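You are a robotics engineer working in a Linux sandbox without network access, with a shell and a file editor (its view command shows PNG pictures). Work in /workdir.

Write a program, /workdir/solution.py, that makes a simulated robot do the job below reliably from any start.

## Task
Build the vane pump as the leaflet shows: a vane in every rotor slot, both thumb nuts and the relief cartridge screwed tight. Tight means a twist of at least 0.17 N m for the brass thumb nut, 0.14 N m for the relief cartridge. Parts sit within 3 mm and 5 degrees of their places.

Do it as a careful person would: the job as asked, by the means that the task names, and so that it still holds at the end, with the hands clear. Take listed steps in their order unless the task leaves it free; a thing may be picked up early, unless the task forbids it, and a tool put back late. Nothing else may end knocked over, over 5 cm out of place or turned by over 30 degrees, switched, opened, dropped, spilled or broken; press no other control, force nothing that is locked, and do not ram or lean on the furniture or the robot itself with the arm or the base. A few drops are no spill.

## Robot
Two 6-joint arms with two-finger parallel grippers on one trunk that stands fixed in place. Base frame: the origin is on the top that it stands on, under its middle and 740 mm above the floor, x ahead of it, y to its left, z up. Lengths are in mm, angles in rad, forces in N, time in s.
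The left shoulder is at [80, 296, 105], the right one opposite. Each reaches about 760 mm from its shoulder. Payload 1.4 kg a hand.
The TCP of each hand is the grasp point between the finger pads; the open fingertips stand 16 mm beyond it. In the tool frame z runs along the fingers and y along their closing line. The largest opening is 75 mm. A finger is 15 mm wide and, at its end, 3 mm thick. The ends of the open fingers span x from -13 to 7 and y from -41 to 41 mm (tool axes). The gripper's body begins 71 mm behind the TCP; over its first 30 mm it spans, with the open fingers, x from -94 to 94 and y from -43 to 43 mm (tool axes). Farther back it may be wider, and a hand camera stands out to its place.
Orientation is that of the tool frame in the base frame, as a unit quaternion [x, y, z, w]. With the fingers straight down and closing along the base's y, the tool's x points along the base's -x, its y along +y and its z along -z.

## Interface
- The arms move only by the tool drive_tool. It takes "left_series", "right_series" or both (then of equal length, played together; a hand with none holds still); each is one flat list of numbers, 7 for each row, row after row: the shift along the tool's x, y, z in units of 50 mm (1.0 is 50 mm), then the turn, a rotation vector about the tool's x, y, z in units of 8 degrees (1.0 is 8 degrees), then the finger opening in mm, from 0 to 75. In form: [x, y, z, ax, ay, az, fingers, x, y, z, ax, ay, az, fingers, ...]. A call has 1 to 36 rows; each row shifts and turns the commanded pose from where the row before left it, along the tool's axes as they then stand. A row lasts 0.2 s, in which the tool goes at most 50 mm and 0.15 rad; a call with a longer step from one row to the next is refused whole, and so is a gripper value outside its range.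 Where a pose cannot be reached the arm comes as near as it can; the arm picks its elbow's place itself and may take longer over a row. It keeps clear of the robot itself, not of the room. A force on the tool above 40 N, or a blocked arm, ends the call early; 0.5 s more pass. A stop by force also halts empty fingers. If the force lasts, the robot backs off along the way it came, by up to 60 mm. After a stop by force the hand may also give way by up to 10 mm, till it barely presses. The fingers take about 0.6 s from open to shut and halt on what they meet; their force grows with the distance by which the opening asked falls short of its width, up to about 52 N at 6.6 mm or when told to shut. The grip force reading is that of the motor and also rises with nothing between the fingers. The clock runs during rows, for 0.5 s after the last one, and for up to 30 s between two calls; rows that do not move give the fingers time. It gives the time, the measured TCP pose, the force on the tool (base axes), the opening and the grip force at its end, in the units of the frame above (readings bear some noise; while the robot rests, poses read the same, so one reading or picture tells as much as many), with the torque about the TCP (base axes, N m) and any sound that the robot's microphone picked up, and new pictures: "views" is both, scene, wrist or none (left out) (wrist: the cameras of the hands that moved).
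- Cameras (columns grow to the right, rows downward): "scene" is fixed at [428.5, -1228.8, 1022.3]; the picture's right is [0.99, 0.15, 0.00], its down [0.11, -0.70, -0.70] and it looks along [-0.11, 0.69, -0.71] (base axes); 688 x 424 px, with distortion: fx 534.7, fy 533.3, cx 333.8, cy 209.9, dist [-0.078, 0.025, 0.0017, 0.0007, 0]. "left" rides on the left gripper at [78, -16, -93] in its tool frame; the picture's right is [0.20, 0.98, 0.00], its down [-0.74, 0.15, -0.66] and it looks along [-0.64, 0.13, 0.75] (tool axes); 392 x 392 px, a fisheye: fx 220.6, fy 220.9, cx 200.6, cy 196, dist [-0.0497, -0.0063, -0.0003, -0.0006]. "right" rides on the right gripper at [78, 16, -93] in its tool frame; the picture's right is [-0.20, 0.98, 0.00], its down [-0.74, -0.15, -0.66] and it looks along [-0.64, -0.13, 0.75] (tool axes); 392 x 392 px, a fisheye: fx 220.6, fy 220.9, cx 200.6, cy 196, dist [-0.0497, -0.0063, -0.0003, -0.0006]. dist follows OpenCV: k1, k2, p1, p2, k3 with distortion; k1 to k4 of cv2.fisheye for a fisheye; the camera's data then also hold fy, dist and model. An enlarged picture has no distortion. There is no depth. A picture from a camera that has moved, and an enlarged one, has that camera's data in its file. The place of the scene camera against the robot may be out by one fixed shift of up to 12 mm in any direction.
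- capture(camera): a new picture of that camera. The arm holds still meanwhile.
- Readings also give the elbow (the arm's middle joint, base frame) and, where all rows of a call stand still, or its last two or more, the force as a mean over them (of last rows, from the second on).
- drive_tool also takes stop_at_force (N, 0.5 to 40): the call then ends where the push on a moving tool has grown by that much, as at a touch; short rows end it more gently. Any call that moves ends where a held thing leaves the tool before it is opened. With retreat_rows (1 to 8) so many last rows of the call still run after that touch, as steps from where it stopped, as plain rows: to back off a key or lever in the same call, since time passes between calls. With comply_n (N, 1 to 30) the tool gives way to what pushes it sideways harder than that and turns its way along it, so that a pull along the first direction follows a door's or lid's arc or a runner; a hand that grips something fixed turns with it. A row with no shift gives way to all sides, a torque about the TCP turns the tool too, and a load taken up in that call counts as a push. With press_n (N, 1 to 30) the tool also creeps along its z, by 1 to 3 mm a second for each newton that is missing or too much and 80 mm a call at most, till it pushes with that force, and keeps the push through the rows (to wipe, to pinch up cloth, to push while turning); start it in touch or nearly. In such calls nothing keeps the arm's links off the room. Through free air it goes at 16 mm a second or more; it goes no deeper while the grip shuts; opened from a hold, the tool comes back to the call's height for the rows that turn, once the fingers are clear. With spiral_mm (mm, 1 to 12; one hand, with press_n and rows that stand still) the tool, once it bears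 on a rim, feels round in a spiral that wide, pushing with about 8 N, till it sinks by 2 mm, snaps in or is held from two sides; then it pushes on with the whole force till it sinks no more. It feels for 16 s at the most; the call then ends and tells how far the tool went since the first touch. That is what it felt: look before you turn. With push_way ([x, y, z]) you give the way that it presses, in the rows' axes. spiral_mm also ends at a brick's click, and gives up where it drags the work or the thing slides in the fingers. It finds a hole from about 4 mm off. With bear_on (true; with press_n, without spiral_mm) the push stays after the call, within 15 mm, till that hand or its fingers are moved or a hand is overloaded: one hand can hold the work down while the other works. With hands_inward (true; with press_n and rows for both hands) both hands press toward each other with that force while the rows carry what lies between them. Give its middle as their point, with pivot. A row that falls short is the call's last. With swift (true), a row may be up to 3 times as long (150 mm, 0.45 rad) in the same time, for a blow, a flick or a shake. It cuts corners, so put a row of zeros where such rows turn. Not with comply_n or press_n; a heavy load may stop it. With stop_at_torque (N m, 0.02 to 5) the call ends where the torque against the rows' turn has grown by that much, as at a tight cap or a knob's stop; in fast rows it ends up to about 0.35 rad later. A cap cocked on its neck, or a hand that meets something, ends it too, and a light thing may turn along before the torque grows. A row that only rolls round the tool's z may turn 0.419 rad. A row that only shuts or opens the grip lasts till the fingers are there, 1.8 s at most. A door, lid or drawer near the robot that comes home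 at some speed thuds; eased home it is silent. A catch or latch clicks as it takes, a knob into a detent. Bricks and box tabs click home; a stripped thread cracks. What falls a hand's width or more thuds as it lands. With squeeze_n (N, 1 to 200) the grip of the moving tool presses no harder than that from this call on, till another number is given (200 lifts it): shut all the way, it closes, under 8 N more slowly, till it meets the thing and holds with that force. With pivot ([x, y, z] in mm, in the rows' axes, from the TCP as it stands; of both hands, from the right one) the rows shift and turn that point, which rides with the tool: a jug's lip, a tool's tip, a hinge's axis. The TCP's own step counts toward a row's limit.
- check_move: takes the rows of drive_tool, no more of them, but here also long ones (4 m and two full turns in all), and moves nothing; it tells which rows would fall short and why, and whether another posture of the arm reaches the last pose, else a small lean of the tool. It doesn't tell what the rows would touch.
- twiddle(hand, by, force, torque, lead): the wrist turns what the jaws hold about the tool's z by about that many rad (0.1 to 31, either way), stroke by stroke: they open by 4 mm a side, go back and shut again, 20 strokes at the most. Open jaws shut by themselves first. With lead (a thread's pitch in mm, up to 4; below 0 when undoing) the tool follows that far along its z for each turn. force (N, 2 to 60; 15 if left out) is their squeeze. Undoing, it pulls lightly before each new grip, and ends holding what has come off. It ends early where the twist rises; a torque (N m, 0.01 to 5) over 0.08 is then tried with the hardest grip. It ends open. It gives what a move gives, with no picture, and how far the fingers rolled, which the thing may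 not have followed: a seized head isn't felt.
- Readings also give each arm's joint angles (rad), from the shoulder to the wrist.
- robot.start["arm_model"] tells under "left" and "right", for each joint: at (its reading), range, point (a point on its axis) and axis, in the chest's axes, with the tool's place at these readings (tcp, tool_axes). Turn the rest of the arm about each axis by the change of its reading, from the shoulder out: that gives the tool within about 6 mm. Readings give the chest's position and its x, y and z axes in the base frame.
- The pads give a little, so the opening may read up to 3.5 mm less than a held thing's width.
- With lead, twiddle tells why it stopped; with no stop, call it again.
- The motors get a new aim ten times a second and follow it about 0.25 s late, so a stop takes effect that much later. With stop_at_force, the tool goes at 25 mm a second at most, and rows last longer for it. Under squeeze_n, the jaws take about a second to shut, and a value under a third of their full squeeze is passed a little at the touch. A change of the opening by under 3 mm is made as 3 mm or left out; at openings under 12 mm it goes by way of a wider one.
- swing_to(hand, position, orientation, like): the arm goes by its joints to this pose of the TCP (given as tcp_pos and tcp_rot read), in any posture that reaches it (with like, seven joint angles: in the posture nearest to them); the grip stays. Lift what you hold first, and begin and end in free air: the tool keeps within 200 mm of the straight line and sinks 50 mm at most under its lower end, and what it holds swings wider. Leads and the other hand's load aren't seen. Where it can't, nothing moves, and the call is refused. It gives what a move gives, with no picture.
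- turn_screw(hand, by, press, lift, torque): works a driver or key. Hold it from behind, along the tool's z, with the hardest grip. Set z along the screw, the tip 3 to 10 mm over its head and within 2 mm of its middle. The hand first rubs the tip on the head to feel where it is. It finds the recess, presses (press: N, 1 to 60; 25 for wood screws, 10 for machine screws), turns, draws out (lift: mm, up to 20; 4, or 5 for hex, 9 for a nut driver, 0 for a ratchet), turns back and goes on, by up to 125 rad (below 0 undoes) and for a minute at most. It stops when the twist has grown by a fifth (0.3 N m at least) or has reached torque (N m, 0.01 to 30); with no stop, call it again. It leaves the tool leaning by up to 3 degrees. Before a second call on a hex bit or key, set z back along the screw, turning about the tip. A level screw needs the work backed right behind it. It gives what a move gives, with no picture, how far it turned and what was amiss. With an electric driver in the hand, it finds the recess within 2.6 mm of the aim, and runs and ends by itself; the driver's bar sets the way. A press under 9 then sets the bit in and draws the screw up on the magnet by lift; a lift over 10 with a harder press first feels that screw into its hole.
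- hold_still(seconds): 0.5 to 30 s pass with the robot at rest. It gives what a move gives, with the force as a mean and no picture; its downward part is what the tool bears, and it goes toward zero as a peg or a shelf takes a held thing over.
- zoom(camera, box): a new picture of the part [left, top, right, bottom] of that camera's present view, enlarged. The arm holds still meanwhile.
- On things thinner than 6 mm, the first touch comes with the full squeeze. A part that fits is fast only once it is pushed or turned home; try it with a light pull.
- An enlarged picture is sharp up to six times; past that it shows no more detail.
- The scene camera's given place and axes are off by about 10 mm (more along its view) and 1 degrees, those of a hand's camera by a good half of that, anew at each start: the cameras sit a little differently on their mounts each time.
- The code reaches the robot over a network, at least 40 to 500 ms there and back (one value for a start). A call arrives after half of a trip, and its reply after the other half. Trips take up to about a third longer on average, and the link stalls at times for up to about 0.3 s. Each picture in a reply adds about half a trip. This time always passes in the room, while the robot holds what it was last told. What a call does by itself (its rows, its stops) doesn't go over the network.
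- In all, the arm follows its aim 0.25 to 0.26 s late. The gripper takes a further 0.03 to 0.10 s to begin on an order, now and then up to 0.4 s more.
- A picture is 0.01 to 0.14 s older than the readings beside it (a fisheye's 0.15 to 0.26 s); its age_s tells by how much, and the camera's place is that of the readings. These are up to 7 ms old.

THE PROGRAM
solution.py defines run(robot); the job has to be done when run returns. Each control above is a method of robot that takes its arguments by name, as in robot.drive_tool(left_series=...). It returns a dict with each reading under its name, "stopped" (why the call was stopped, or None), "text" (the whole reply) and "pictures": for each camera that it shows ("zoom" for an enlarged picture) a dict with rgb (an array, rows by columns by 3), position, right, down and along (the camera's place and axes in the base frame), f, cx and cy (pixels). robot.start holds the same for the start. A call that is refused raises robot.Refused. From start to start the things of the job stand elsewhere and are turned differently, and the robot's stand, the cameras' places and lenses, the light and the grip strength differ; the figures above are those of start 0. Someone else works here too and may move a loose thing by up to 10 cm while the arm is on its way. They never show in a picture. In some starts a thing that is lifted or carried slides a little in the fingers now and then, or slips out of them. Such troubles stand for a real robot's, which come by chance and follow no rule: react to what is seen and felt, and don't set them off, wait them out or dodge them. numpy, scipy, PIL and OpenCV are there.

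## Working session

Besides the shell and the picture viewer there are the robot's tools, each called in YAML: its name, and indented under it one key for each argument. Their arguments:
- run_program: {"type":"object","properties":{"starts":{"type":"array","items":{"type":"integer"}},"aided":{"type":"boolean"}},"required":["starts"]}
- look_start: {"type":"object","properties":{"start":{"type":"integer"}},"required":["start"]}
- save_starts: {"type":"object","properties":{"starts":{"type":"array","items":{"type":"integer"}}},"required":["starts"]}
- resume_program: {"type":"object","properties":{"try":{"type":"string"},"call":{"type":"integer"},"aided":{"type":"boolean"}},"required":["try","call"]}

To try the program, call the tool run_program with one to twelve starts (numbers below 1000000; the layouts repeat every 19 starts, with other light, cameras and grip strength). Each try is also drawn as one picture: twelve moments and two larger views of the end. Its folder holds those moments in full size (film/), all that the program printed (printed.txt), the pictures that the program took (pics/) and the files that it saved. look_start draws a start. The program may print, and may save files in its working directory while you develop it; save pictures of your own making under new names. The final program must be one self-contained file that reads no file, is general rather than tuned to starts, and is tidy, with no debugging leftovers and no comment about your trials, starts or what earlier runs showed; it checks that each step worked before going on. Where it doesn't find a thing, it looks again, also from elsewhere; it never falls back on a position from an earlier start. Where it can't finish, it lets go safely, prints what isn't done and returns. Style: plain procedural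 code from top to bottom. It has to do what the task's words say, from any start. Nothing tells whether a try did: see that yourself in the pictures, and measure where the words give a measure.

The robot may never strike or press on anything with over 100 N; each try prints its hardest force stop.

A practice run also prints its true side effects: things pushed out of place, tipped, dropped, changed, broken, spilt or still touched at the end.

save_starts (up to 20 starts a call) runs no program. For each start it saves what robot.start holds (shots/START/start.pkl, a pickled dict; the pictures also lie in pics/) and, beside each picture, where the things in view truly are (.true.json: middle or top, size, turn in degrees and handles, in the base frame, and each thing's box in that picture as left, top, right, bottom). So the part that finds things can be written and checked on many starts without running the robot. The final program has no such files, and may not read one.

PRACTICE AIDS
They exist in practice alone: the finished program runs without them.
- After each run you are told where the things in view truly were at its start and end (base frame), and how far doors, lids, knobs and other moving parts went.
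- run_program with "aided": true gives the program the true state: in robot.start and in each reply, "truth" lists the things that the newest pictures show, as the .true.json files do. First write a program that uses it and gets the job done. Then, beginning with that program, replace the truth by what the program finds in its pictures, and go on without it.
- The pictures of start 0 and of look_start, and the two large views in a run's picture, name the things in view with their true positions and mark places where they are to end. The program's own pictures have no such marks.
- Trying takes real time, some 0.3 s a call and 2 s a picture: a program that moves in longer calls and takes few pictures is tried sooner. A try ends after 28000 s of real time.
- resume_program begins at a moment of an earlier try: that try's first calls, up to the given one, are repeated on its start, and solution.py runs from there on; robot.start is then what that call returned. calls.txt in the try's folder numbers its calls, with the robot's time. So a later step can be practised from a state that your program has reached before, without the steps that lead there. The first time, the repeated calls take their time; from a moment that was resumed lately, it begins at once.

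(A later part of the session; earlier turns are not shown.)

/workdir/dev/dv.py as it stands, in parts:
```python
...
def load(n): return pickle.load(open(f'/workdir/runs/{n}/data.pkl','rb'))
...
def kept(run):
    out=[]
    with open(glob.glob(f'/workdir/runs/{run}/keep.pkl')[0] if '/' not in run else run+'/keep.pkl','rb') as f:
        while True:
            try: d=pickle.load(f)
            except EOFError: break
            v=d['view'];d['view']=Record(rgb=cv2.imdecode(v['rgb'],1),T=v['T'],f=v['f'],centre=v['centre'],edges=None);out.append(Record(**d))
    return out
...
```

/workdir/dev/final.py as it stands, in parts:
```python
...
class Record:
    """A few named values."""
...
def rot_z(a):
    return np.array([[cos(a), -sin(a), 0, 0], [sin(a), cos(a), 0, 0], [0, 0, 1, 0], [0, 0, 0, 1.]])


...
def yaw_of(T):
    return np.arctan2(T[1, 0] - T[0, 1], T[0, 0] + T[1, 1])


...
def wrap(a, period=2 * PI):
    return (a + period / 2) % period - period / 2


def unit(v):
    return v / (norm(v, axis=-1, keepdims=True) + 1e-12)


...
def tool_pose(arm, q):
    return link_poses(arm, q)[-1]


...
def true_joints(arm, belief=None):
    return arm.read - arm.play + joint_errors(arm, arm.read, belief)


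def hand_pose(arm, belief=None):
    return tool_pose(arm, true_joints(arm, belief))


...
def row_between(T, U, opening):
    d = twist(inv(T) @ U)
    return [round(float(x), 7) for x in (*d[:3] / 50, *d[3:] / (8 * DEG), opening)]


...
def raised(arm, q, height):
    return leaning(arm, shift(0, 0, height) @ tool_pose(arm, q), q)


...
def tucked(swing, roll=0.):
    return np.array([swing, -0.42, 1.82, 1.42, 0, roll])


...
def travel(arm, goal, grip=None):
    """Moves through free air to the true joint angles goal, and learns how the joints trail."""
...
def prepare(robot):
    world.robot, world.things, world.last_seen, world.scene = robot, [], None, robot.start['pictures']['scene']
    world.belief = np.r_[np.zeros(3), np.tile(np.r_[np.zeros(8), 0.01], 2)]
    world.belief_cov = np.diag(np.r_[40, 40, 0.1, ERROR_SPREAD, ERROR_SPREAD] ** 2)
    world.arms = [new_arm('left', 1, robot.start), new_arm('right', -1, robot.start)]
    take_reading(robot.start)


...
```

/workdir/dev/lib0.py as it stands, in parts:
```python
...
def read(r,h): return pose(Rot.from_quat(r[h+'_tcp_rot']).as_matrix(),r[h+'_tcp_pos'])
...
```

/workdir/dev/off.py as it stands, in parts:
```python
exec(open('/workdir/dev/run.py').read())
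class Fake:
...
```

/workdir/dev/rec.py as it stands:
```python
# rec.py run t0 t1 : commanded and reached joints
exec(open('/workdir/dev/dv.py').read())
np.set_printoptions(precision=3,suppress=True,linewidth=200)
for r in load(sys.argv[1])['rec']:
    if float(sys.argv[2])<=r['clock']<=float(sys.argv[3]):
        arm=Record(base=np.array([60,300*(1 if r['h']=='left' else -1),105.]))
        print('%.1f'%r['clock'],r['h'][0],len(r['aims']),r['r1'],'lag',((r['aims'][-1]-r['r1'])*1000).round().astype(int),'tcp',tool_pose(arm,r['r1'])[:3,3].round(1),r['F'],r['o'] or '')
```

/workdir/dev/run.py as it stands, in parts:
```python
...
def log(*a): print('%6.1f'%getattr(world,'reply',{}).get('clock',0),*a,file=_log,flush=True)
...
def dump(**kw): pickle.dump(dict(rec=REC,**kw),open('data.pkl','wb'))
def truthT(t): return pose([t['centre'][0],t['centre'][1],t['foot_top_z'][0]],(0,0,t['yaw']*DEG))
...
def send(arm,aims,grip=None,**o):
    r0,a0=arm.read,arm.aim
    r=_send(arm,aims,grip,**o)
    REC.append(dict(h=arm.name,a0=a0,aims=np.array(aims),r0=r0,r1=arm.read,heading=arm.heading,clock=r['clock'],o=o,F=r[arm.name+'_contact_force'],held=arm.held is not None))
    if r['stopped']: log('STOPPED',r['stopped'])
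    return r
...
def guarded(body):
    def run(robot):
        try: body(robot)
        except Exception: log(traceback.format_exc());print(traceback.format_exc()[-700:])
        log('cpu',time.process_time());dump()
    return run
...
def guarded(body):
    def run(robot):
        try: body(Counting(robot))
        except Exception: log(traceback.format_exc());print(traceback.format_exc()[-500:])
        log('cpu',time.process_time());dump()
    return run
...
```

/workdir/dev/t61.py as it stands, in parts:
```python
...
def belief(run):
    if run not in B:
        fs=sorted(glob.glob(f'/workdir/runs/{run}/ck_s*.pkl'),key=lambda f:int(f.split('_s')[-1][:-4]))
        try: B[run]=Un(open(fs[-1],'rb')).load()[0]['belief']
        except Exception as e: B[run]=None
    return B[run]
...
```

View /workdir/v/a.png

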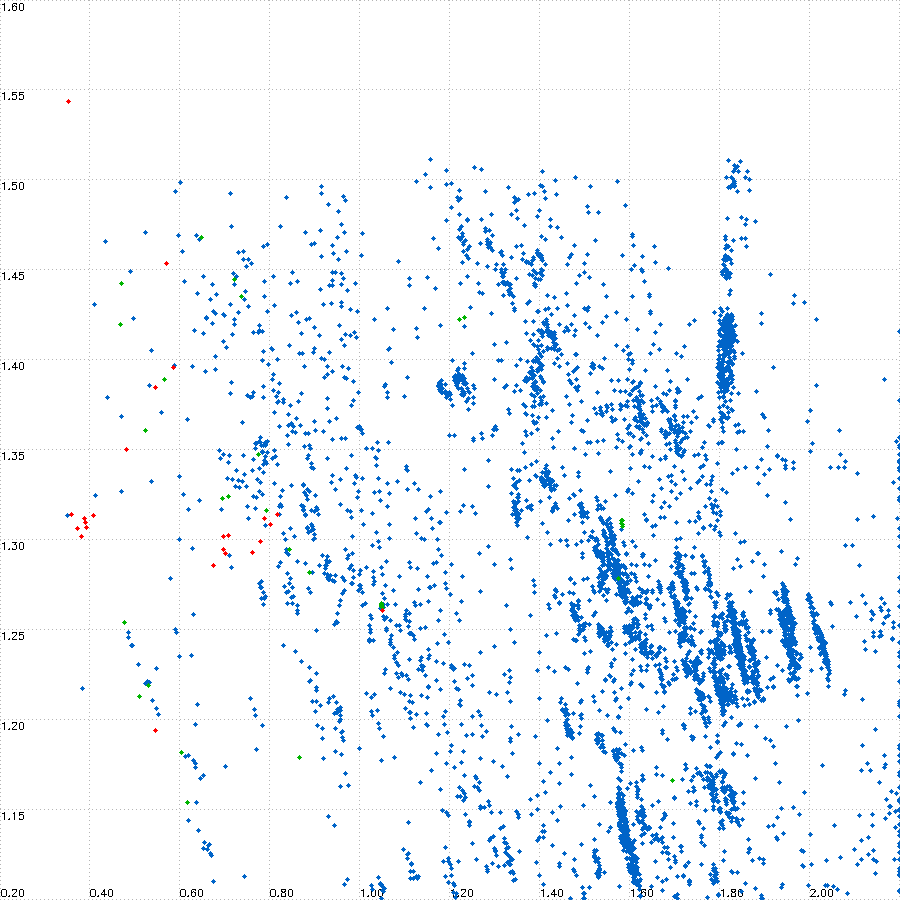

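```bash
cd /workdir; cat > dev/t63.py <<'EOF'
exec(open('/workdir/dev/t61.py').read().split('out=[]')[0])
import os
np.set_printoptions(precision=0,suppress=True,linewidth=200)
TR={0:(322,-188),3:(322,-188),1:(295,-60),9:(295,-60),2:(295,-160),10:(295,-160),11:(378,173),16:(378,173)}
for n in (5,8,12,15,13): TR[n]=(321.5,-117)
for n in (4,7,17,18): TR[n]=(321.5,-188)
runs=sorted([os.path.basename(d) for d in glob.glob('/workdir/runs/0*') if os.path.basename(d)[:3] in('027','028','029','031')],key=lambda r:(int(r.split('start')[1])%19,r))
for run in runs:
    b=belief(run);n=int(run.split('start')[1])%19
    if b is None or n not in TR: continue
    s=1 if n in(11,16) else -1
    d=b[:2]-TR[n];u=unit(np.array(TR[n])-[60,300*s]);e=b[3:12] if s>0 else b[12:21]
    print(n,run,'pump radial %.1f tang %.1f'%(d@u,d@[-u[1],u[0]]),e[:6]*1000,(e[6:]*1e4))
EOF
python dev/t63.py
```

```text
0 029_start57 pump radial -1.9 tang 5.2 [ 11.  -0. -30.  15.  -1. -21.] [ 3. 48. 81.]
1 031_start58 pump radial -3.4 tang 12.4 [  5. -19.  -2.  19.  32. -42.] [19. 29. 69.]
2 028_start59 pump radial -6.0 tang 3.3 [ 16. -13.   6.  12. -24.  11.] [10.  7. 95.]
2 031_start78 pump radial -5.2 tang 3.0 [ 15. -10.   9.  10. -25.   5.] [ 8.  0. 54.]
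3 029_start60 pump radial -0.8 tang -2.3 [-24.  -4.   8.   4.  39.  52.] [ 1. -6. 43.]
3 031_start79 pump radial -2.5 tang 0.3 [-17. -10.  -1.   5.  41.  61.] [ 5. 16. 16.]
4 029_start61 pump radial -3.0 tang 1.5 [ -5. -20.   6.   7.  12.  26.] [14.  9. 40.]
5 031_start62 pump radial 17.8 tang -18.8 [-22. -12. -14. -85.  24.  57.] [ 9. 13. 29.]
7 029_start64 pump radial -6.4 tang 2.8 [-26. -13.  -9.  28.  47.  11.] [ 7. 37. 54.]
8 029_start65 pump radial -22.1 tang -2.5 [-73. -29.  31. 101.  12. -36.] [17. 13. 50.]
8 031_start84 pump radial -22.4 tang 21.7 [  9. -16.  16. 101.  10. -46.] [ 9. 27. 32.]
9 029_start66 pump radial -2.7 tang -6.2 [-10.   3. -32.   9. -20.  53.] [ 6. 43. 78.]
9 031_start85 pump radial -3.9 tang 3.0 [ 16.  -3. -29.   7. -20.  57.] [ 7. 49. 64.]
10 029_start67 pump radial -8.9 tang -10.1 [-47.  -3.  -3.  33. -21.  14.] [ 4. 16. 36.]
10 031_start86 pump radial -8.6 tang -9.4 [-45.  -6.  -7.  33. -21.  12.] [ 6. 25.  1.]
11 028_start68 pump radial -0.2 tang -2.9 [ -9. -10.  36. -10.   9.  72.] [ -1. -28.  14.]
11 029_start87 pump radial -2.8 tang -8.8 [-26. -25.  54.  -9.  10.  73.] [  8. -46.  64.]
12 031_start69 pump radial 1.2 tang -1.8 [  5.  -7. -17.  -8. -19.   0.] [ 4. 36. -2.]
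13 029_start70 pump radial -10.9 tang 6.9 [-6. -9. -9. 53. 13. 27.] [ 6. 37.  1.]
15 029_start72 pump radial -13.2 tang 7.9 [  4. -18.  43.  45.  -8.  -5.] [  9. -26. 124.]
15 031_start91 pump radial -10.9 tang -2.0 [-28.  -5.  74.  48.  -8.  -2.] [  1. -97.  91.]
16 031_start54 pump radial 19.7 tang 12.8 [  6.   9.   9. -77.   1. -54.] [ -2. -48.  56.]
16 031_start73 pump radial 19.2 tang 11.0 [  2.   6.   8. -77.   0. -50.] [ -1. -44.  38.]
17 029_start74 pump radial -7.2 tang 4.7 [ -8. -25.   5.  16.  19.   3.] [ 9. 33. 14.]
18 029_start75 pump radial -8.8 tang 1.3 [ -6. -10.   1.  30.  -9.  18.] [  4.  23. -22.]
```

```bash
cd /workdir; cat > dev/t64.py <<'EOF'
exec(open('/workdir/dev/t61.py').read().split('out=[]')[0])
import os
np.set_printoptions(precision=1,suppress=True,linewidth=200)
NAME={'port plate':'port plate','rotor':'rotor','cam ring':'cam ring','cover':'cover','thumb nut':'thumb nut','vane holder':'vane holder'}
def sights(run):
    b=belief(run);out={'left':[],'right':[]}
    for d in kept(run):
        if d.tag not in NAME or d.score<0.3 or d.truth is None: continue
        s=1 if d.h=='left' else -1
        arm=Record(base=np.array([60,300*s,105.]),slots=slice(3,12) if s>0 else slice(12,21),read=d.read,play=d.play)
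        T=hand_pose(arm,b)@inv(d.hand)@d.T
        if norm(T[:3,3]-d.view.T[:3,3])>200 or T[2,3]>20: continue
        tr=d.truth['things'] if isinstance(d.truth,dict) else d.truth
        c=[np.array(t['centre'][:2]) for t in tr if NAME[d.tag] in t['name'] and 'centre' in t]
        if not c: continue
        c=min(c,key=lambda c:norm(c-T[:2,3]))
        if norm(c-T[:2,3])<60: out[d.h].append((d.tag,c-arm.base[:2],T[:2,3]-arm.base[:2],T[2,3],d.read))
    return b,out
if __name__=='__main__':
  for run in sys.argv[1:]:
    b,out=sights(run)
    for h,S in out.items():
        if len(S)<3: continue
        e=b[3:12] if h=='left' else b[12:21]
        print(run,h,e*1000);seen=[]
        for tag,t,p,z,q in S:
            if any(norm(t-s)<20 for s in seen): continue
            seen.append(t);u=unit(t);p=rot_z(-e[0])[:2,:2]@p;d=p-t
            print('   %-12s r %3.0f bearing %5.2f  dx %5.1f dy %5.1f  radial %5.1f tang %5.1f z %4.1f'%(tag,norm(t),np.arctan2(t[1],t[0]),*d,d@u,d@[-u[1],u[0]],z),q)
EOF
python dev/t64.py 031_start84 031_start62 031_start91 031_start54
```

```text
031_start84 right [  9.1 -16.2  16.  101.    9.8 -46.4   0.9   2.7   3.2]
   port plate   r 184 bearing  0.19  dx -30.3 dy   3.3  radial -29.2 tang   8.9 z  0.4 [ 0.4 -0.3  2.3  1.  -0.   0.7]
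   rotor        r 425 bearing  1.51  dx -27.2 dy   4.4  radial   2.7 tang  27.4 z  0.3 [ 1.3  0.5  1.6  0.9  0.3 -1.8]
   rotor        r 253 bearing  0.14  dx -30.2 dy   2.6  radial -29.5 tang   6.9 z  0.8 [ 0.2  0.   2.   1.  -0.   0.2]
   cam ring     r 458 bearing  0.66  dx -24.9 dy   5.5  radial -16.3 tang  19.6 z  1.4 [ 0.7  0.9  0.8  1.3 -0.  -0. ]
   vane holder  r 434 bearing  0.08  dx -30.1 dy   3.4  radial -29.7 tang   5.7 z -0.7 [ 0.2  0.5  1.6  1.  -0.   0.7]
   cover        r 349 bearing  1.15  dx -28.6 dy   3.5  radial  -8.3 tang  27.6 z -0.9 [ 1.1  0.4  1.5  1.   0.  -0.7]
   thumb nut    r 299 bearing -0.54  dx -31.1 dy   1.5  radial -27.3 tang -14.8 z  1.9 [-0.6  0.2  1.8  1.  -0.   0.2]
   thumb nut    r 342 bearing  0.00  dx -28.8 dy   1.9  radial -28.8 tang   1.9 z  0.2 [-0.   0.4  1.6  1.  -0.  -0.1]
031_start62 right [-22.4 -11.6 -13.8 -84.6  23.6  56.5   0.9   1.3   2.9]
   port plate   r 431 bearing  0.68  dx  21.6 dy   3.3  radial  18.8 tang -11.1 z  1.1 [ 0.7  0.7  1.1  1.3 -0.1 -0.4]
   rotor        r 296 bearing  1.33  dx  21.0 dy   3.3  radial   8.2 tang -19.6 z  3.4 [ 1.3  0.3  1.7  1.2 -0.   0.2]
   cam ring     r 207 bearing  0.44  dx  23.2 dy   1.8  radial  21.7 tang  -8.3 z  0.9 [ 0.3  0.   2.   1.2 -0.  -0.4]
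   vane holder  r 315 bearing -0.10  dx  22.9 dy   1.6  radial  22.6 tang   3.8 z -1.0 [ 0.1  0.1  1.9  1.2 -0.   1.2]
   cover        r 477 bearing  1.41  dx  17.4 dy   5.1  radial   7.7 tang -16.4 z  5.0 [1.3 0.5 1.5 0.8 0.2 0.4]
   thumb nut    r 582 bearing -0.29  dx  26.6 dy   1.6  radial  25.1 tang   9.1 z -0.4 [-0.2  0.9  0.9  0.8 -0.2 -0.3]
   thumb nut    r 570 bearing  0.19  dx   5.5 dy   1.2  radial   5.7 tang   0.2 z -28.3 [0.2 1.1 0.5 1.2 0.1 0.3]
   thumb nut    r 302 bearing  1.48  dx  19.8 dy   2.1  radial   3.9 tang -19.6 z  3.6 [ 1.4  0.3  1.7  1.2 -0.   0.1]
031_start91 right [-28.5  -5.   73.8  47.7  -8.   -2.4   0.1  -9.7   9.1]
   port plate   r 439 bearing  0.50  dx -12.9 dy   0.7  radial -10.9 tang   6.8 z  1.7 [0.6 0.8 0.9 1.4 0.  0.4]
   rotor        r 439 bearing  0.91  dx -13.0 dy   0.7  radial  -7.4 tang  10.7 z  2.8 [ 0.9  0.9  0.8  1.4  0.  -0.2]
   cam ring     r 233 bearing  1.29  dx -13.6 dy  -1.1  radial  -4.8 tang  12.7 z  1.6 [1.3 0.  2.  1.  0.  0.1]
   vane holder  r 457 bearing -0.12  dx -12.7 dy  -0.7  radial -12.5 tang  -2.2 z -0.3 [-0.1  0.8  0.9  1.4 -0.   1.1]
   cover        r 309 bearing  1.20  dx -13.9 dy  -0.3  radial  -5.3 tang  12.9 z  1.6 [ 1.2  0.3  1.7  1.1  0.  -0.3]
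   thumb nut    r 355 bearing -0.24  dx -15.4 dy  -1.1  radial -14.7 tang  -4.7 z -1.6 [-0.3  0.5  1.5  1.1 -0.   0. ]
031_start54 left [  5.6   9.1   8.7 -77.3   1.1 -54.3  -0.2  -4.8   5.6]
   port plate   r 162 bearing -0.35  dx  22.6 dy   2.3  radial  20.4 tang   9.9 z  0.7 [-0.5 -0.2  2.3  1.2  0.  -1. ]
   rotor        r 423 bearing -0.42  dx  22.9 dy  -0.5  radial  21.1 tang   8.9 z -0.4 [-0.3  0.8  1.   1.4 -0.   0.9]
   cam ring     r 465 bearing  0.14  dx  23.8 dy   4.8  radial  24.2 tang   1.5 z  0.1 [ 0.2  0.8  0.9  1.4 -0.   1.9]
   vane holder  r 288 bearing -1.23  dx  22.5 dy  -0.7  radial   8.2 tang  20.9 z  0.3 [-1.1  0.1  1.9  1.2 -0.   0.5]
031_start54 right [ 0.  0.  0.  0.  0.  0.  0.  0. 10.]
   vane holder  r 342 bearing  1.28  dx  -5.8 dy  17.2  radial  14.9 tang  10.4 z -0.9 [ 1.2  0.5  1.5  1.  -0.1 -0.3]
```

```bash
cd /workdir; cp solution.py dev/wrapper.py; cat > solution.py <<'EOF'
exec(open('/workdir/dev/run.py').read())
from scipy.optimize import brentq
def body(robot):
    prepare(robot)
    np.set_printoptions(precision=3,suppress=True,linewidth=220)
    for arm in world.arms:
        travel(arm, raised(arm, true_joints(arm), 25)); travel(arm, tucked(arm.read[0]))
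    arm=world.arms[1]
    for swing in (-0.15,-1.5):
        travel(arm,tucked(swing))
        for q3 in (1.0,1.35,1.52):
            for el in (1.5,1.2,1.0,0.85,0.7,0.55,0.42,0.3):
                f=lambda s: tool_pose(arm,[swing,s,el,q3,0,0])[2,3]-170
                s=brentq(f,-0.3,1.4);q=np.array([swing,s,el,q3,0,0])
                txt=robot.check_move(right_series=row_between(tool_pose(arm,arm.aim),tool_pose(arm,q),75))['text']
                old=HIGHEST.copy();HIGHEST[3]=1.7;LOWEST[2]=0.2
                try: r=send(arm,[q,q])
                except Trouble as t: log(t)
                HIGHEST[:]=old
                j=world.reply['right_joint angles']
                log(q[:4],arm.read[:4],((q-arm.read)*1000).round()[:4],world.reply['right_elbow'],'|',txt[:110].replace('\n',' '),'|',[l for l in r['text'].split('\n') if ':' not in l or 'short' in l][:2])
            send(arm,[tucked(swing)])
run=guarded(body)
EOF
```

```text
(no output)
```

run_program:
  starts: [84,62]
  aided: true

```text
start 84: the program ran to its end; ended at 45 s after 49 calls; force stops 4, the hardest at 40 N; side effects: none; picture: runs/032_start84/film.png
truly, at the start (base frame, mm): bronze port plate middle [241.0, -266.0, 4.0], turned -114.0 degrees; cam ring middle [422.0, -19.0, 12.0], turned 36.0 degrees; slotted rotor middle [87.0, 124.0, 12.0], turned 128.0 degrees; pump vane middle [433.0, -247.0, 16.0], turned 53.0 degrees; pump vane middle [465.0, -271.0, 16.0], turned 53.0 degrees; pump vane middle [497.0, -295.0, 16.0], turned 53.0 degrees; pump vane middle [529.0, -319.0, 16.0], turned 53.0 degrees; pump vane middle [457.0, -215.0, 16.0], turned 53.0 degrees; pump vane middle [489.0, -239.0, 16.0], turned 53.0 degrees; pump vane middle [521.0, -263.0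, 16.0], turned 53.0 degrees; pump vane middle [553.0, -287.0, 16.0], turned 53.0 degrees; clear pump cover middle [201.0, 19.0, 6.0], turned 25.0 degrees; brass thumb nut middle [316.0, -455.0, 7.0], turned -163.0 degrees; brass thumb nut middle [402.0, -300.0, 7.0], turned -160.0 degrees; relief cartridge middle [706.0, -328.0, 13.0], turned -133.0 degrees; vane holder middle [493.0, -267.0, 6.0], turned -37.0 degrees
truly, at the end (base frame, mm): bronze port plate middle [241.0, -266.0, 4.0], turned -114.0 degrees; cam ring middle [422.0, -19.0, 12.0], turned 36.0 degrees; slotted rotor middle [87.0, 124.0, 12.0], turned 128.0 degrees; pump vane middle [433.0, -247.0, 16.0], turned 53.0 degrees; pump vane middle [465.0, -271.0, 16.0], turned 53.0 degrees; pump vane middle [497.0, -295.0, 16.0], turned 53.0 degrees; pump vane middle [529.0, -319.0, 16.0], turned 53.0 degrees; pump vane middle [457.0, -215.0, 16.0], turned 53.0 degrees; pump vane middle [489.0, -239.0, 16.0], turned 53.0 degrees; pump vane middle [521.0, -263.0, 16.0], turned 53.0 degrees; pump vane middle [553.0, -287.0, 16.0], turned 53.0 degrees; clear pump cover middle [201.0, 19.0, 6.0], turned 25.0 degrees; brass thumb nut middle [316.0, -455.0, 7.0], turned -163.0 degrees; brass thumb nut middle [402.0, -300.0, 7.0], turned -160.0 degrees; relief cartridge middle [706.0, -328.0, 13.0], turned -133.0 degrees; vane holder middle [493.0, -267.0, 6.0], turned -37.0 degrees
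Traceback (most recent call last):
  File "<string>", line 75, in run
  File "solution.py", line 22, in body
    send(arm,[tucked(swing)])
    ~~~~^^^^^^^^^^^^^^^^^^^^^
  File "<string>", line 34, in send
  File "/workdir/src/d_arm.py", line 143, in send
    raise Trouble('the %s arm was stopped: %s' % (arm.name, reply['stopped']))
<run_path>.Trouble: the right arm was stopped: stopped in row 9 (right hand): the arm was blocked; the commanded pose is now the measured one

start 62: the program ran to its end; ended at 25 s after 24 calls; force stops 0; side effects: none; picture: runs/032_start62/film.png
truly, at the start (base frame, mm): bronze port plate middle [394.0, -28.0, 4.0], turned 19.0 degrees; cam ring middle [247.0, -212.0, 12.0], turned 19.0 degrees; slotted rotor middle [130.0, -12.0, 12.0], turned 112.0 degrees; pump vane middle [311.0, -343.0, 16.0], turned 82.0 degrees; pump vane middle [350.0, -348.0, 16.0], turned 82.0 degrees; pump vane middle [390.0, -354.0, 16.0], turned 82.0 degrees; pump vane middle [429.0, -359.0, 16.0], turned 82.0 degrees; pump vane middle [316.0, -303.0, 16.0], turned 82.0 degrees; pump vane middle [356.0, -309.0, 16.0], turned 82.0 degrees; pump vane middle [395.0, -314.0, 16.0], turned 82.0 degrees; pump vane middle [435.0, -320.0, 16.0], turned 82.0 degrees; clear pump cover middle [134.0, 171.0, 6.0], turned 82.0 degrees; brass thumb nut middle [618.0, -465.0, 7.0], turned -4.0 degrees; brass thumb nut middle [619.0, -191.0, 7.0], turned 177.0 degrees; relief cartridge middle [479.0, -420.0, 13.0], turned 46.0 degrees; vane holder middle [373.0, -331.0, 6.0], turned -8.0 degrees
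truly, at the end (base frame, mm): bronze port plate middle [394.0, -28.0, 4.0], turned 19.0 degrees; cam ring middle [247.0, -212.0, 12.0], turned 19.0 degrees; pump vane middle [311.0, -343.0, 16.0], turned 82.0 degrees; pump vane middle [350.0, -348.0, 16.0], turned 82.0 degrees; pump vane middle [390.0, -354.0, 16.0], turned 82.0 degrees; pump vane middle [429.0, -359.0, 16.0], turned 82.0 degrees; pump vane middle [316.0, -303.0, 16.0], turned 82.0 degrees; pump vane middle [356.0, -309.0, 16.0], turned 82.0 degrees; pump vane middle [395.0, -314.0, 16.0], turned 82.0 degrees; pump vane middle [435.0, -320.0, 16.0], turned 82.0 degrees; clear pump cover middle [134.0, 171.0, 6.0], turned 82.0 degrees; brass thumb nut middle [618.0, -465.0, 7.0], turned -4.0 degrees; brass thumb nut middle [619.0, -191.0, 7.0], turned 177.0 degrees; relief cartridge middle [479.0, -420.0, 13.0], turned 46.0 degrees; vane holder middle [373.0, -331.0, 6.0], turned -8.0 degrees; leaflet middle [547.0, 99.0, 133.0], turned -47.0 degrees
Traceback (most recent call last):
  File "<string>", line 75, in run
  File "solution.py", line 22, in body
    send(arm,[tucked(swing)])
    ~~~~^^^^^^^^^^^^^^^^^^^^^
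  File "<string>", line 34, in send
  File "/workdir/src/d_arm.py", line 143, in send
    raise Trouble('the %s arm was stopped: %s' % (arm.name, reply['stopped']))
<run_path>.Trouble: the right arm was stopped: stopped in row 11 (right hand): the arm was blocked; the commanded pose is now the measured one
```

```bash
cd /workdir; cut -c8-260 runs/032_start84/log.txt
```

```text
[-0.15   0.161  1.5    1.   ] [-0.153  0.154  1.516  1.014] [  3.   7. -16. -14.] [120.0, -309.1, 366.1] | every row is in reach | []
[-0.15   0.405  1.2    1.   ] [-0.154  0.393  1.218  0.986] [  4.  12. -18.  14.] [180.0, -317.8, 349.0] | every row is in reach | []
[-0.15   0.552  1.     1.   ] [-0.153  0.54   1.021  0.983] [  3.  12. -21.  17.] [213.9, -324.1, 331.0] | every row is in reach | []
[-0.15   0.657  0.85   1.   ] [-0.153  0.641  0.864  0.986] [  3.  16. -14.  14.] [236.1, -327.0, 316.8] | every row is in reach | []
[-0.15   0.758  0.7    1.   ] [-0.154  0.756  0.705  1.   ] [ 4.  2. -5.  0.] [257.9, -331.1, 298.0] | every row is in reach | []
[-0.15   0.856  0.55   1.   ] [-0.153  0.844  0.544  0.991] [ 3. 11.  6.  9.] [275.0, -333.0, 280.0] | every row is in reach | []
the right arm was stopped: stopped in row 2 (right hand): the force on the tool passed its limit at 40 N (the readings are from after the stop); the commanded pose is now the measured one
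[-0.15   0.938  0.42   1.   ] [-0.155  0.954  0.593  0.991] [   5.  -15. -173.    9.] [293.2, -336.0, 258.1] | every row is in reach | []
the right arm was stopped: stopped in row 3 (right hand): the force on the tool passed its limit at 40 N (the readings are from after the stop); the commanded pose is now the measured one
[-0.15   1.014  0.3    1.   ] [-0.155  0.972  0.588  0.979] [   5.   41. -288.   21.] [295.2, -337.1, 254.3] | every row is in reach | []
[-0.15   0.123  1.5    1.35 ] [-0.152  0.122  1.487  1.349] [ 2.  1. 13.  1.] [111.1, -308.0, 367.1] | every row is in reach | []
[-0.15   0.362  1.2    1.35 ] [-0.151  0.35   1.217  1.337] [  1.  12. -17.  13.] [169.0, -317.0, 353.0] | every row is in reach | []
[-0.15   0.503  1.     1.35 ] [-0.152  0.488  1.014  1.342] [  2.  14. -14.   8.] [201.9, -322.0, 337.9] | every row is in reach | []
[-0.15   0.602  0.85   1.35 ] [-0.152  0.584  0.875  1.333] [  2.  18. -25.  17.] [224.0, -325.2, 324.9] | every row is in reach | []
[-0.15   0.697  0.7    1.35 ] [-0.153  0.689  0.728  1.313] [  3.   8. -28.  37.] [244.7, -328.8, 309.0] | every row is in reach | []
[-0.15  0.79  0.55  1.35] [-0.153  0.761  0.58   1.239] [  3.  29. -30. 111.] [259.9, -331.0, 295.9] | every row is in reach | []
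the right arm was stopped: stopped in row 2 (right hand): the force on the tool passed its limit at 40 N (the readings are from after the stop); the commanded pose is now the measured one
[-0.15   0.868  0.42   1.35 ] [-0.154  0.874  0.567  1.174] [   4.   -6. -147.  176.] [279.8, -334.0, 274.1] | every row is in reach | []
the right arm was stopped: stopped in row 2 (right hand): the force on the tool passed its limit at 40 N (the readings are from after the stop); the commanded pose is now the measured one
[-0.15   0.939  0.3    1.35 ] [-0.154  0.875  0.577  1.171] [   4.   64. -277.  179.] [280.0, -334.1, 274.0] | every row is in reach | []
Traceback (most recent call last):
"<string>", line 75, in run
"solution.py", line 22, in body
d(arm,[tucked(swing)])
~^^^^^^^^^^^^^^^^^^^^^
"<string>", line 34, in send
"/workdir/src/d_arm.py", line 143, in send
se Trouble('the %s arm was stopped: %s' % (arm.name, reply['stopped']))
th>.Trouble: the right arm was stopped: stopped in row 9 (right hand): the arm was blocked; the commanded pose is now the measured one

cpu 1.410008879
```

```bash
cd /workdir; cp solution.py dev/probe1.py; cp dev/wrapper.py solution.py; cat solution.py; cut -c8-200 runs/032_start62/log.txt; tail -12 runs/032_start62/calls.txt; python dev/rec.py 032_start62 15 30;  python dev/rec.py 032_start84 36 50
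```

```text
exec(open('/workdir/dev/run.py').read())
run=guarded(_run)
[-0.15   0.161  1.5    1.   ] [-0.155  0.143  1.522  1.023] [  5.  17. -22. -23.] [116.9, -309.0, 366.0] | every row is in reach | []
[-0.15   0.405  1.2    1.   ] [-0.155  0.391  1.21   1.022] [  5.  14. -10. -22.] [178.8, -319.0, 349.0] | every row is in reach | []
[-0.15   0.552  1.     1.   ] [-0.156  0.529  1.033  1.009] [  6.  23. -33.  -9.] [211.1, -323.9, 333.1] | every row is in reach | []
[-0.15   0.657  0.85   1.   ] [-0.156  0.641  0.853  1.018] [  6.  16.  -3. -18.] [236.1, -328.1, 316.9] | every row is in reach | []
[-0.15   0.758  0.7    1.   ] [-0.156  0.756  0.659  1.032] [  6.   2.  41. -32.] [258.9, -331.0, 297.0] | every row is in reach | []
[-0.15   0.856  0.55   1.   ] [-0.155  0.885  0.504  1.056] [  5. -29.  46. -56.] [281.0, -334.9, 272.9] | every row is in reach | []
[-0.15   0.938  0.42   1.   ] [-0.155  0.977  0.336  1.071] [  5. -39.  84. -71.] [296.1, -337.1, 253.0] | every row is in reach | []
[-0.15   1.014  0.3    1.   ] [nan nan nan nan] [nan nan nan nan] [299.0, -336.9, 248.1] | every row is in reach | []
Traceback (most recent call last):
"<string>", line 75, in run
"solution.py", line 22, in body
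d(arm,[tucked(swing)])
~^^^^^^^^^^^^^^^^^^^^^
"<string>", line 34, in send
"/workdir/src/d_arm.py", line 143, in send
se Trouble('the %s arm was stopped: %s' % (arm.name, reply['stopped']))
th>.Trouble: the right arm was stopped: stopped in row 11 (right hand): the arm was blocked; the commanded pose is now the measured one

cpu 0.874256714
13 15.4 s drive_tool
14 15.5 s check_move
15 16.5 s drive_tool
16 16.6 s check_move
17 17.6 s drive_tool
18 17.7 s check_move
19 18.8 s drive_tool
20 18.9 s check_move
21 19.9 s drive_tool
22 23.2 s drive_tool
23 24.0 s swing_to
24 25.1 s hold_still
15.4 r 2 [-0.156  0.641  0.853  1.018  0.005 -0.006] lag [  6  16  -3 -18  -5   6] tcp [ 577.4 -380.1  175. ] [-7.8, 0.4, -2.6] 
16.5 r 2 [-0.156  0.756  0.659  1.032  0.005 -0.007] lag [  6   2  41 -32  -5   7] tcp [ 607.5 -384.7  181.9] [2.4, -0.9, 3.3] 
17.6 r 2 [-0.155  0.885  0.504  1.056  0.005 -0.005] lag [  5 -29  46 -56  -5   5] tcp [ 628.1 -388.   163. ] [1.9, -1.4, 0.6] 
18.8 r 2 [-0.155  0.977  0.336  1.071  0.005 -0.005] lag [  5 -39  84 -71  -5   5] tcp [ 646.7 -390.8  168.3] [-0.7, -0.6, 0.4] 
19.9 r 2 [nan nan nan nan nan nan] lag [-9223372036854775808 -9223372036854775808 -9223372036854775808 -9223372036854775808 -9223372036854775808 -9223372036854775808] tcp [nan nan nan] [1.6, -0.4, 0.2] /workdir/dev/rec.py:7: RuntimeWarning: invalid value encountered in cast
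  print('%.1f'%r['clock'],r['h'][0],len(r['aims']),r['r1'],'lag',((r['aims'][-1]-r['r1'])*1000).round().astype(int),'tcp',tool_pose(arm,r['r1'])[:3,3].round(1),r['F'],r['o'] or '')
```

View /workdir/runs/032_start62/film.png

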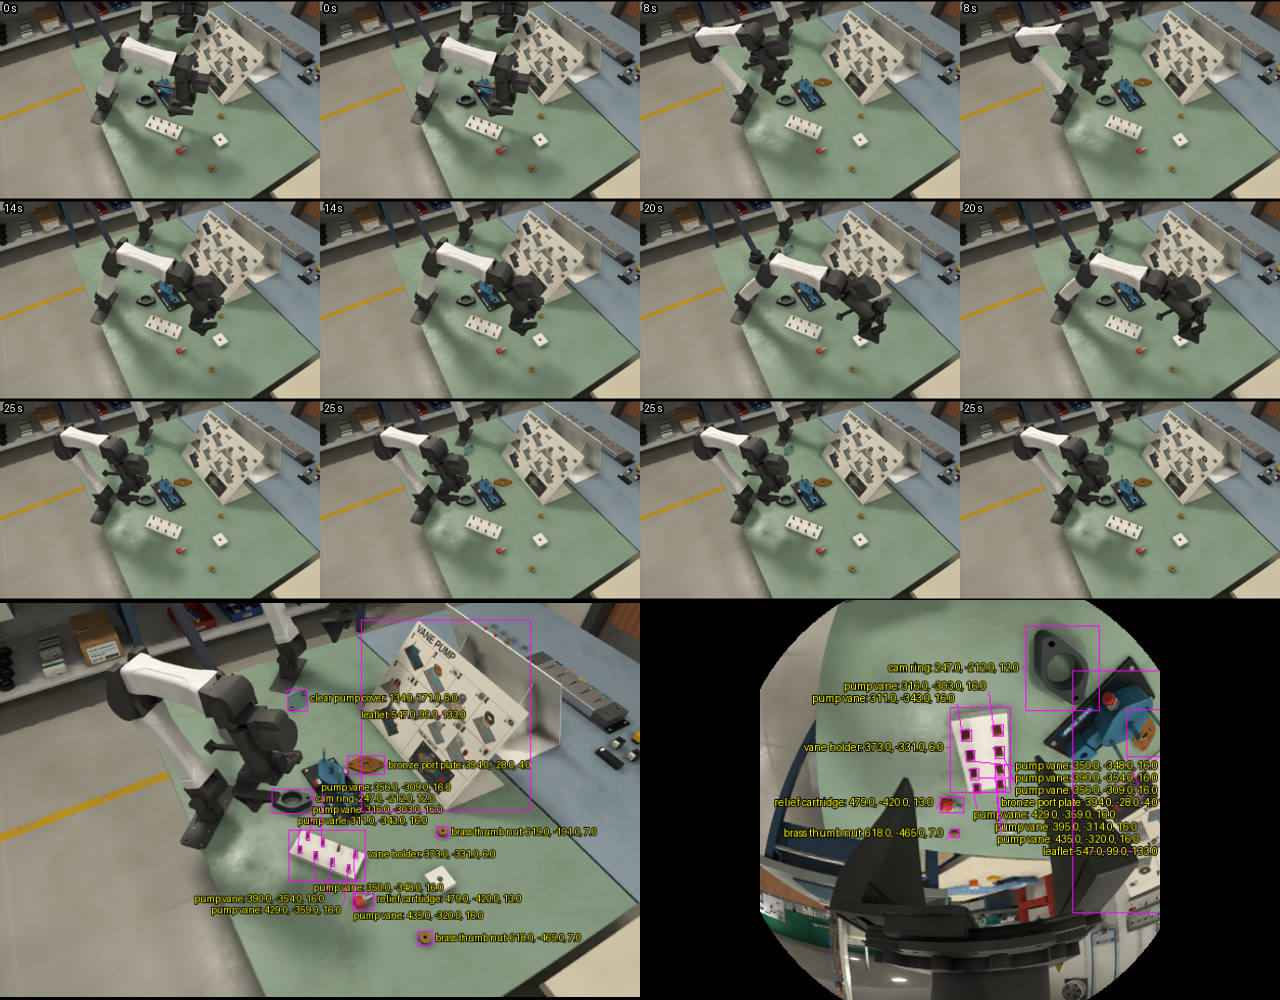

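```bash
cd /workdir; python - <<'EOF'
import pickle
st=pickle.load(open('/workdir/shots/8/start.pkl','rb'))
m=st['arm_model']['right']
print(m if not isinstance(m,dict) else {k:v for k,v in m.items()})
EOF
cat > dev/t65.py <<'EOF'
# collects (read joints, true tool pose) pairs from aided runs
exec(open('/workdir/dev/t61.py').read().split('out=[]')[0])
import os
NAME={'port plate':('port plate',PI),'cam ring':('cam ring',PI),'cover':('cover',PI),'vane holder':('vane holder',PI),'rotor':('rotor',PI/4),'thumb nut':('thumb nut',None),'pump':('pump body',2*PI)}
def pairs(run):
    out=[];b=belief(run)
    for d in kept(run):
        if d.tag not in NAME or d.score<0.33 or d.truth is None: continue
        tr=d.truth['things'] if isinstance(d.truth,dict) else d.truth
        if d.tag=='pump':
            out.append(Record(h=d.h,tag='pump',read=d.read,play=d.play,inhand=inv(d.hand)@d.T,true=None,clock=d.clock,dist=norm(d.T[:3,3]-d.view.T[:3,3])));continue
        c=[t for t in tr if NAME[d.tag][0] in t['name'] and 'centre' in t]
        if not c or d.T[2,3]>25: continue
        t=min(c,key=lambda t:norm(np.array(t['centre'][:2])-d.T[:2,3]))
        if norm(np.array(t['centre'][:2])-d.T[:2,3])>70 or t['foot_top_z'][0]>2: continue
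        T=truthT(t);per=NAME[d.tag][1]
        if per: T=T@rot_z(per*round(wrap(yaw_of(d.T)-yaw_of(T))/per))
        out.append(Record(h=d.h,tag=d.tag,read=d.read,play=d.play,inhand=inv(d.hand)@d.T,true=T,clock=d.clock,dist=norm(d.T[:3,3]-d.view.T[:3,3])))
    return out
D={}
for d in sorted(glob.glob('/workdir/runs/029_*')+glob.glob('/workdir/runs/031_*')+glob.glob('/workdir/runs/028_*')):
    run=os.path.basename(d)
    try: D[run]=(belief(run),pairs(run))
    except Exception as e: print(run,e)
pickle.dump(D,open('/workdir/dev/pairs.pkl','wb'))
for r,(b,P) in D.items(): print(r,len(P),'min elbow',sorted(round(p.read[2],2) for p in P)[:6])
EOF
python dev/t65.py
```

```text
{'at': [0.00977, 0.4208, 0.0, 1.2802, 1.41529, 1.56155, 0.01309], 'range': [[-2.58309, 3.01942], [-1.53589, 2.05949], [0.0, 0.0], [0.03491, 3.05433], [-1.53589, 1.53589], [0.03491, 3.10669], [-2.05949, 2.05949]], 'point': [[60.0, -300.0, -40.9], [80.0, -299.8, 0.0], [80.0, -299.8, 0.0], [187.8, -298.7, 241.0], [438.5, -296.3, 268.7], [479.9, -295.9, 195.7], [441.3, -296.0, 159.4]], 'axis': [[0.0, 0.0, 1.0], [-0.0097, 1.0, 0.0], [0.0, 0.0, 0.0], [-0.0097, 1.0, 0.0], [-0.0097, 1.0, 0.0], [-0.9996, -0.0097, -0.0253], [0.0252, 0.0096, -0.9996]], 'slides': [False, False, False, False, False, False, False], 'tcp': [400.6, -294.6, 27.4], 'tool_axes': [[-0.9997, 0.0033, -0.0252], [0.0031, 0.9999, 0.0097], [0.0252, 0.0096, -0.9996]]}
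028_start59 91 min elbow [np.float64(0.5), np.float64(0.56), np.float64(0.77), np.float64(0.78), np.float64(0.92), np.float64(0.97)]
028_start68 66 min elbow [np.float64(0.68), np.float64(0.77), np.float64(0.97), np.float64(0.98), np.float64(1.1), np.float64(1.11)]
029_start57 83 min elbow [np.float64(0.62), np.float64(0.65), np.float64(0.65), np.float64(0.66), np.float64(0.68), np.float64(0.72)]
029_start60 87 min elbow [np.float64(0.52), np.float64(0.63), np.float64(0.7), np.float64(0.81), np.float64(0.81), np.float64(0.86)]
029_start61 99 min elbow [np.float64(0.44), np.float64(0.64), np.float64(0.71), np.float64(0.81), np.float64(0.82), np.float64(0.89)]
029_start64 81 min elbow [np.float64(0.66), np.float64(0.74), np.float64(0.82), np.float64(0.88), np.float64(0.89), np.float64(0.91)]
029_start65 66 min elbow [np.float64(0.75), np.float64(0.78), np.float64(0.93), np.float64(1.08), np.float64(1.08), np.float64(1.09)]
029_start66 85 min elbow [np.float64(0.59), np.float64(0.7), np.float64(0.84), np.float64(0.88), np.float64(1.0), np.float64(1.07)]
029_start67 86 min elbow [np.float64(0.66), np.float64(0.72), np.float64(0.75), np.float64(0.79), np.float64(0.8), np.float64(0.87)]
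029_start70 83 min elbow [np.float64(0.71), np.float64(0.71), np.float64(0.74), np.float64(0.77), np.float64(0.78), np.float64(0.89)]
029_start72 57 min elbow [np.float64(0.57), np.float64(0.63), np.float64(0.72), np.float64(0.72), np.float64(0.74), np.float64(0.76)]
029_start74 94 min elbow [np.float64(0.61), np.float64(0.73), np.float64(0.78), np.float64(0.96), np.float64(0.97), np.float64(0.97)]
029_start75 77 min elbow [np.float64(0.64), np.float64(0.68), np.float64(0.7), np.float64(0.73), np.float64(0.79), np.float64(0.79)]
029_start87 85 min elbow [np.float64(0.53), np.float64(0.61), np.float64(0.69), np.float64(0.74), np.float64(0.78), np.float64(0.79)]
031_start44 20 min elbow [np.float64(0.66), np.float64(0.84), np.float64(0.92), np.float64(0.96), np.float64(0.96), np.float64(0.99)]
031_start54 63 min elbow [np.float64(0.5), np.float64(0.62), np.float64(0.93), np.float64(0.96), np.float64(0.99), np.float64(0.99)]
031_start58 92 min elbow [np.float64(0.49), np.float64(0.52), np.float64(0.63), np.float64(0.64), np.float64(0.72), np.float64(0.74)]
031_start62 85 min elbow [np.float64(0.44), np.float64(0.49), np.float64(0.51), np.float64(0.53), np.float64(0.54), np.float64(0.75)]
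031_start69 77 min elbow [np.float64(0.65), np.float64(0.84), np.float64(0.85), np.float64(0.86), np.float64(0.9), np.float64(0.93)]
031_start73 63 min elbow [np.float64(0.47), np.float64(0.88), np.float64(0.93), np.float64(0.94), np.float64(0.96), np.float64(1.0)]
031_start78 102 min elbow [np.float64(0.47), np.float64(0.59), np.float64(0.71), np.float64(0.8), np.float64(0.86), np.float64(0.89)]
031_start79 78 min elbow [np.float64(0.41), np.float64(0.51), np.float64(0.59), np.float64(0.75), np.float64(0.75), np.float64(0.79)]
031_start84 87 min elbow [np.float64(0.76), np.float64(0.79), np.float64(0.87), np.float64(1.06), np.float64(1.06), np.float64(1.11)]
031_start85 111 min elbow [np.float64(0.6), np.float64(0.6), np.float64(0.8), np.float64(0.84), np.float64(0.86), np.float64(0.92)]
031_start86 98 min elbow [np.float64(0.65), np.float64(0.72), np.float64(0.74), np.float64(0.78), np.float64(0.78), np.float64(0.8)]
031_start91 69 min elbow [np.float64(0.77), np.float64(0.78), np.float64(0.79), np.float64(0.83), np.float64(0.86), np.float64(0.86)]
```

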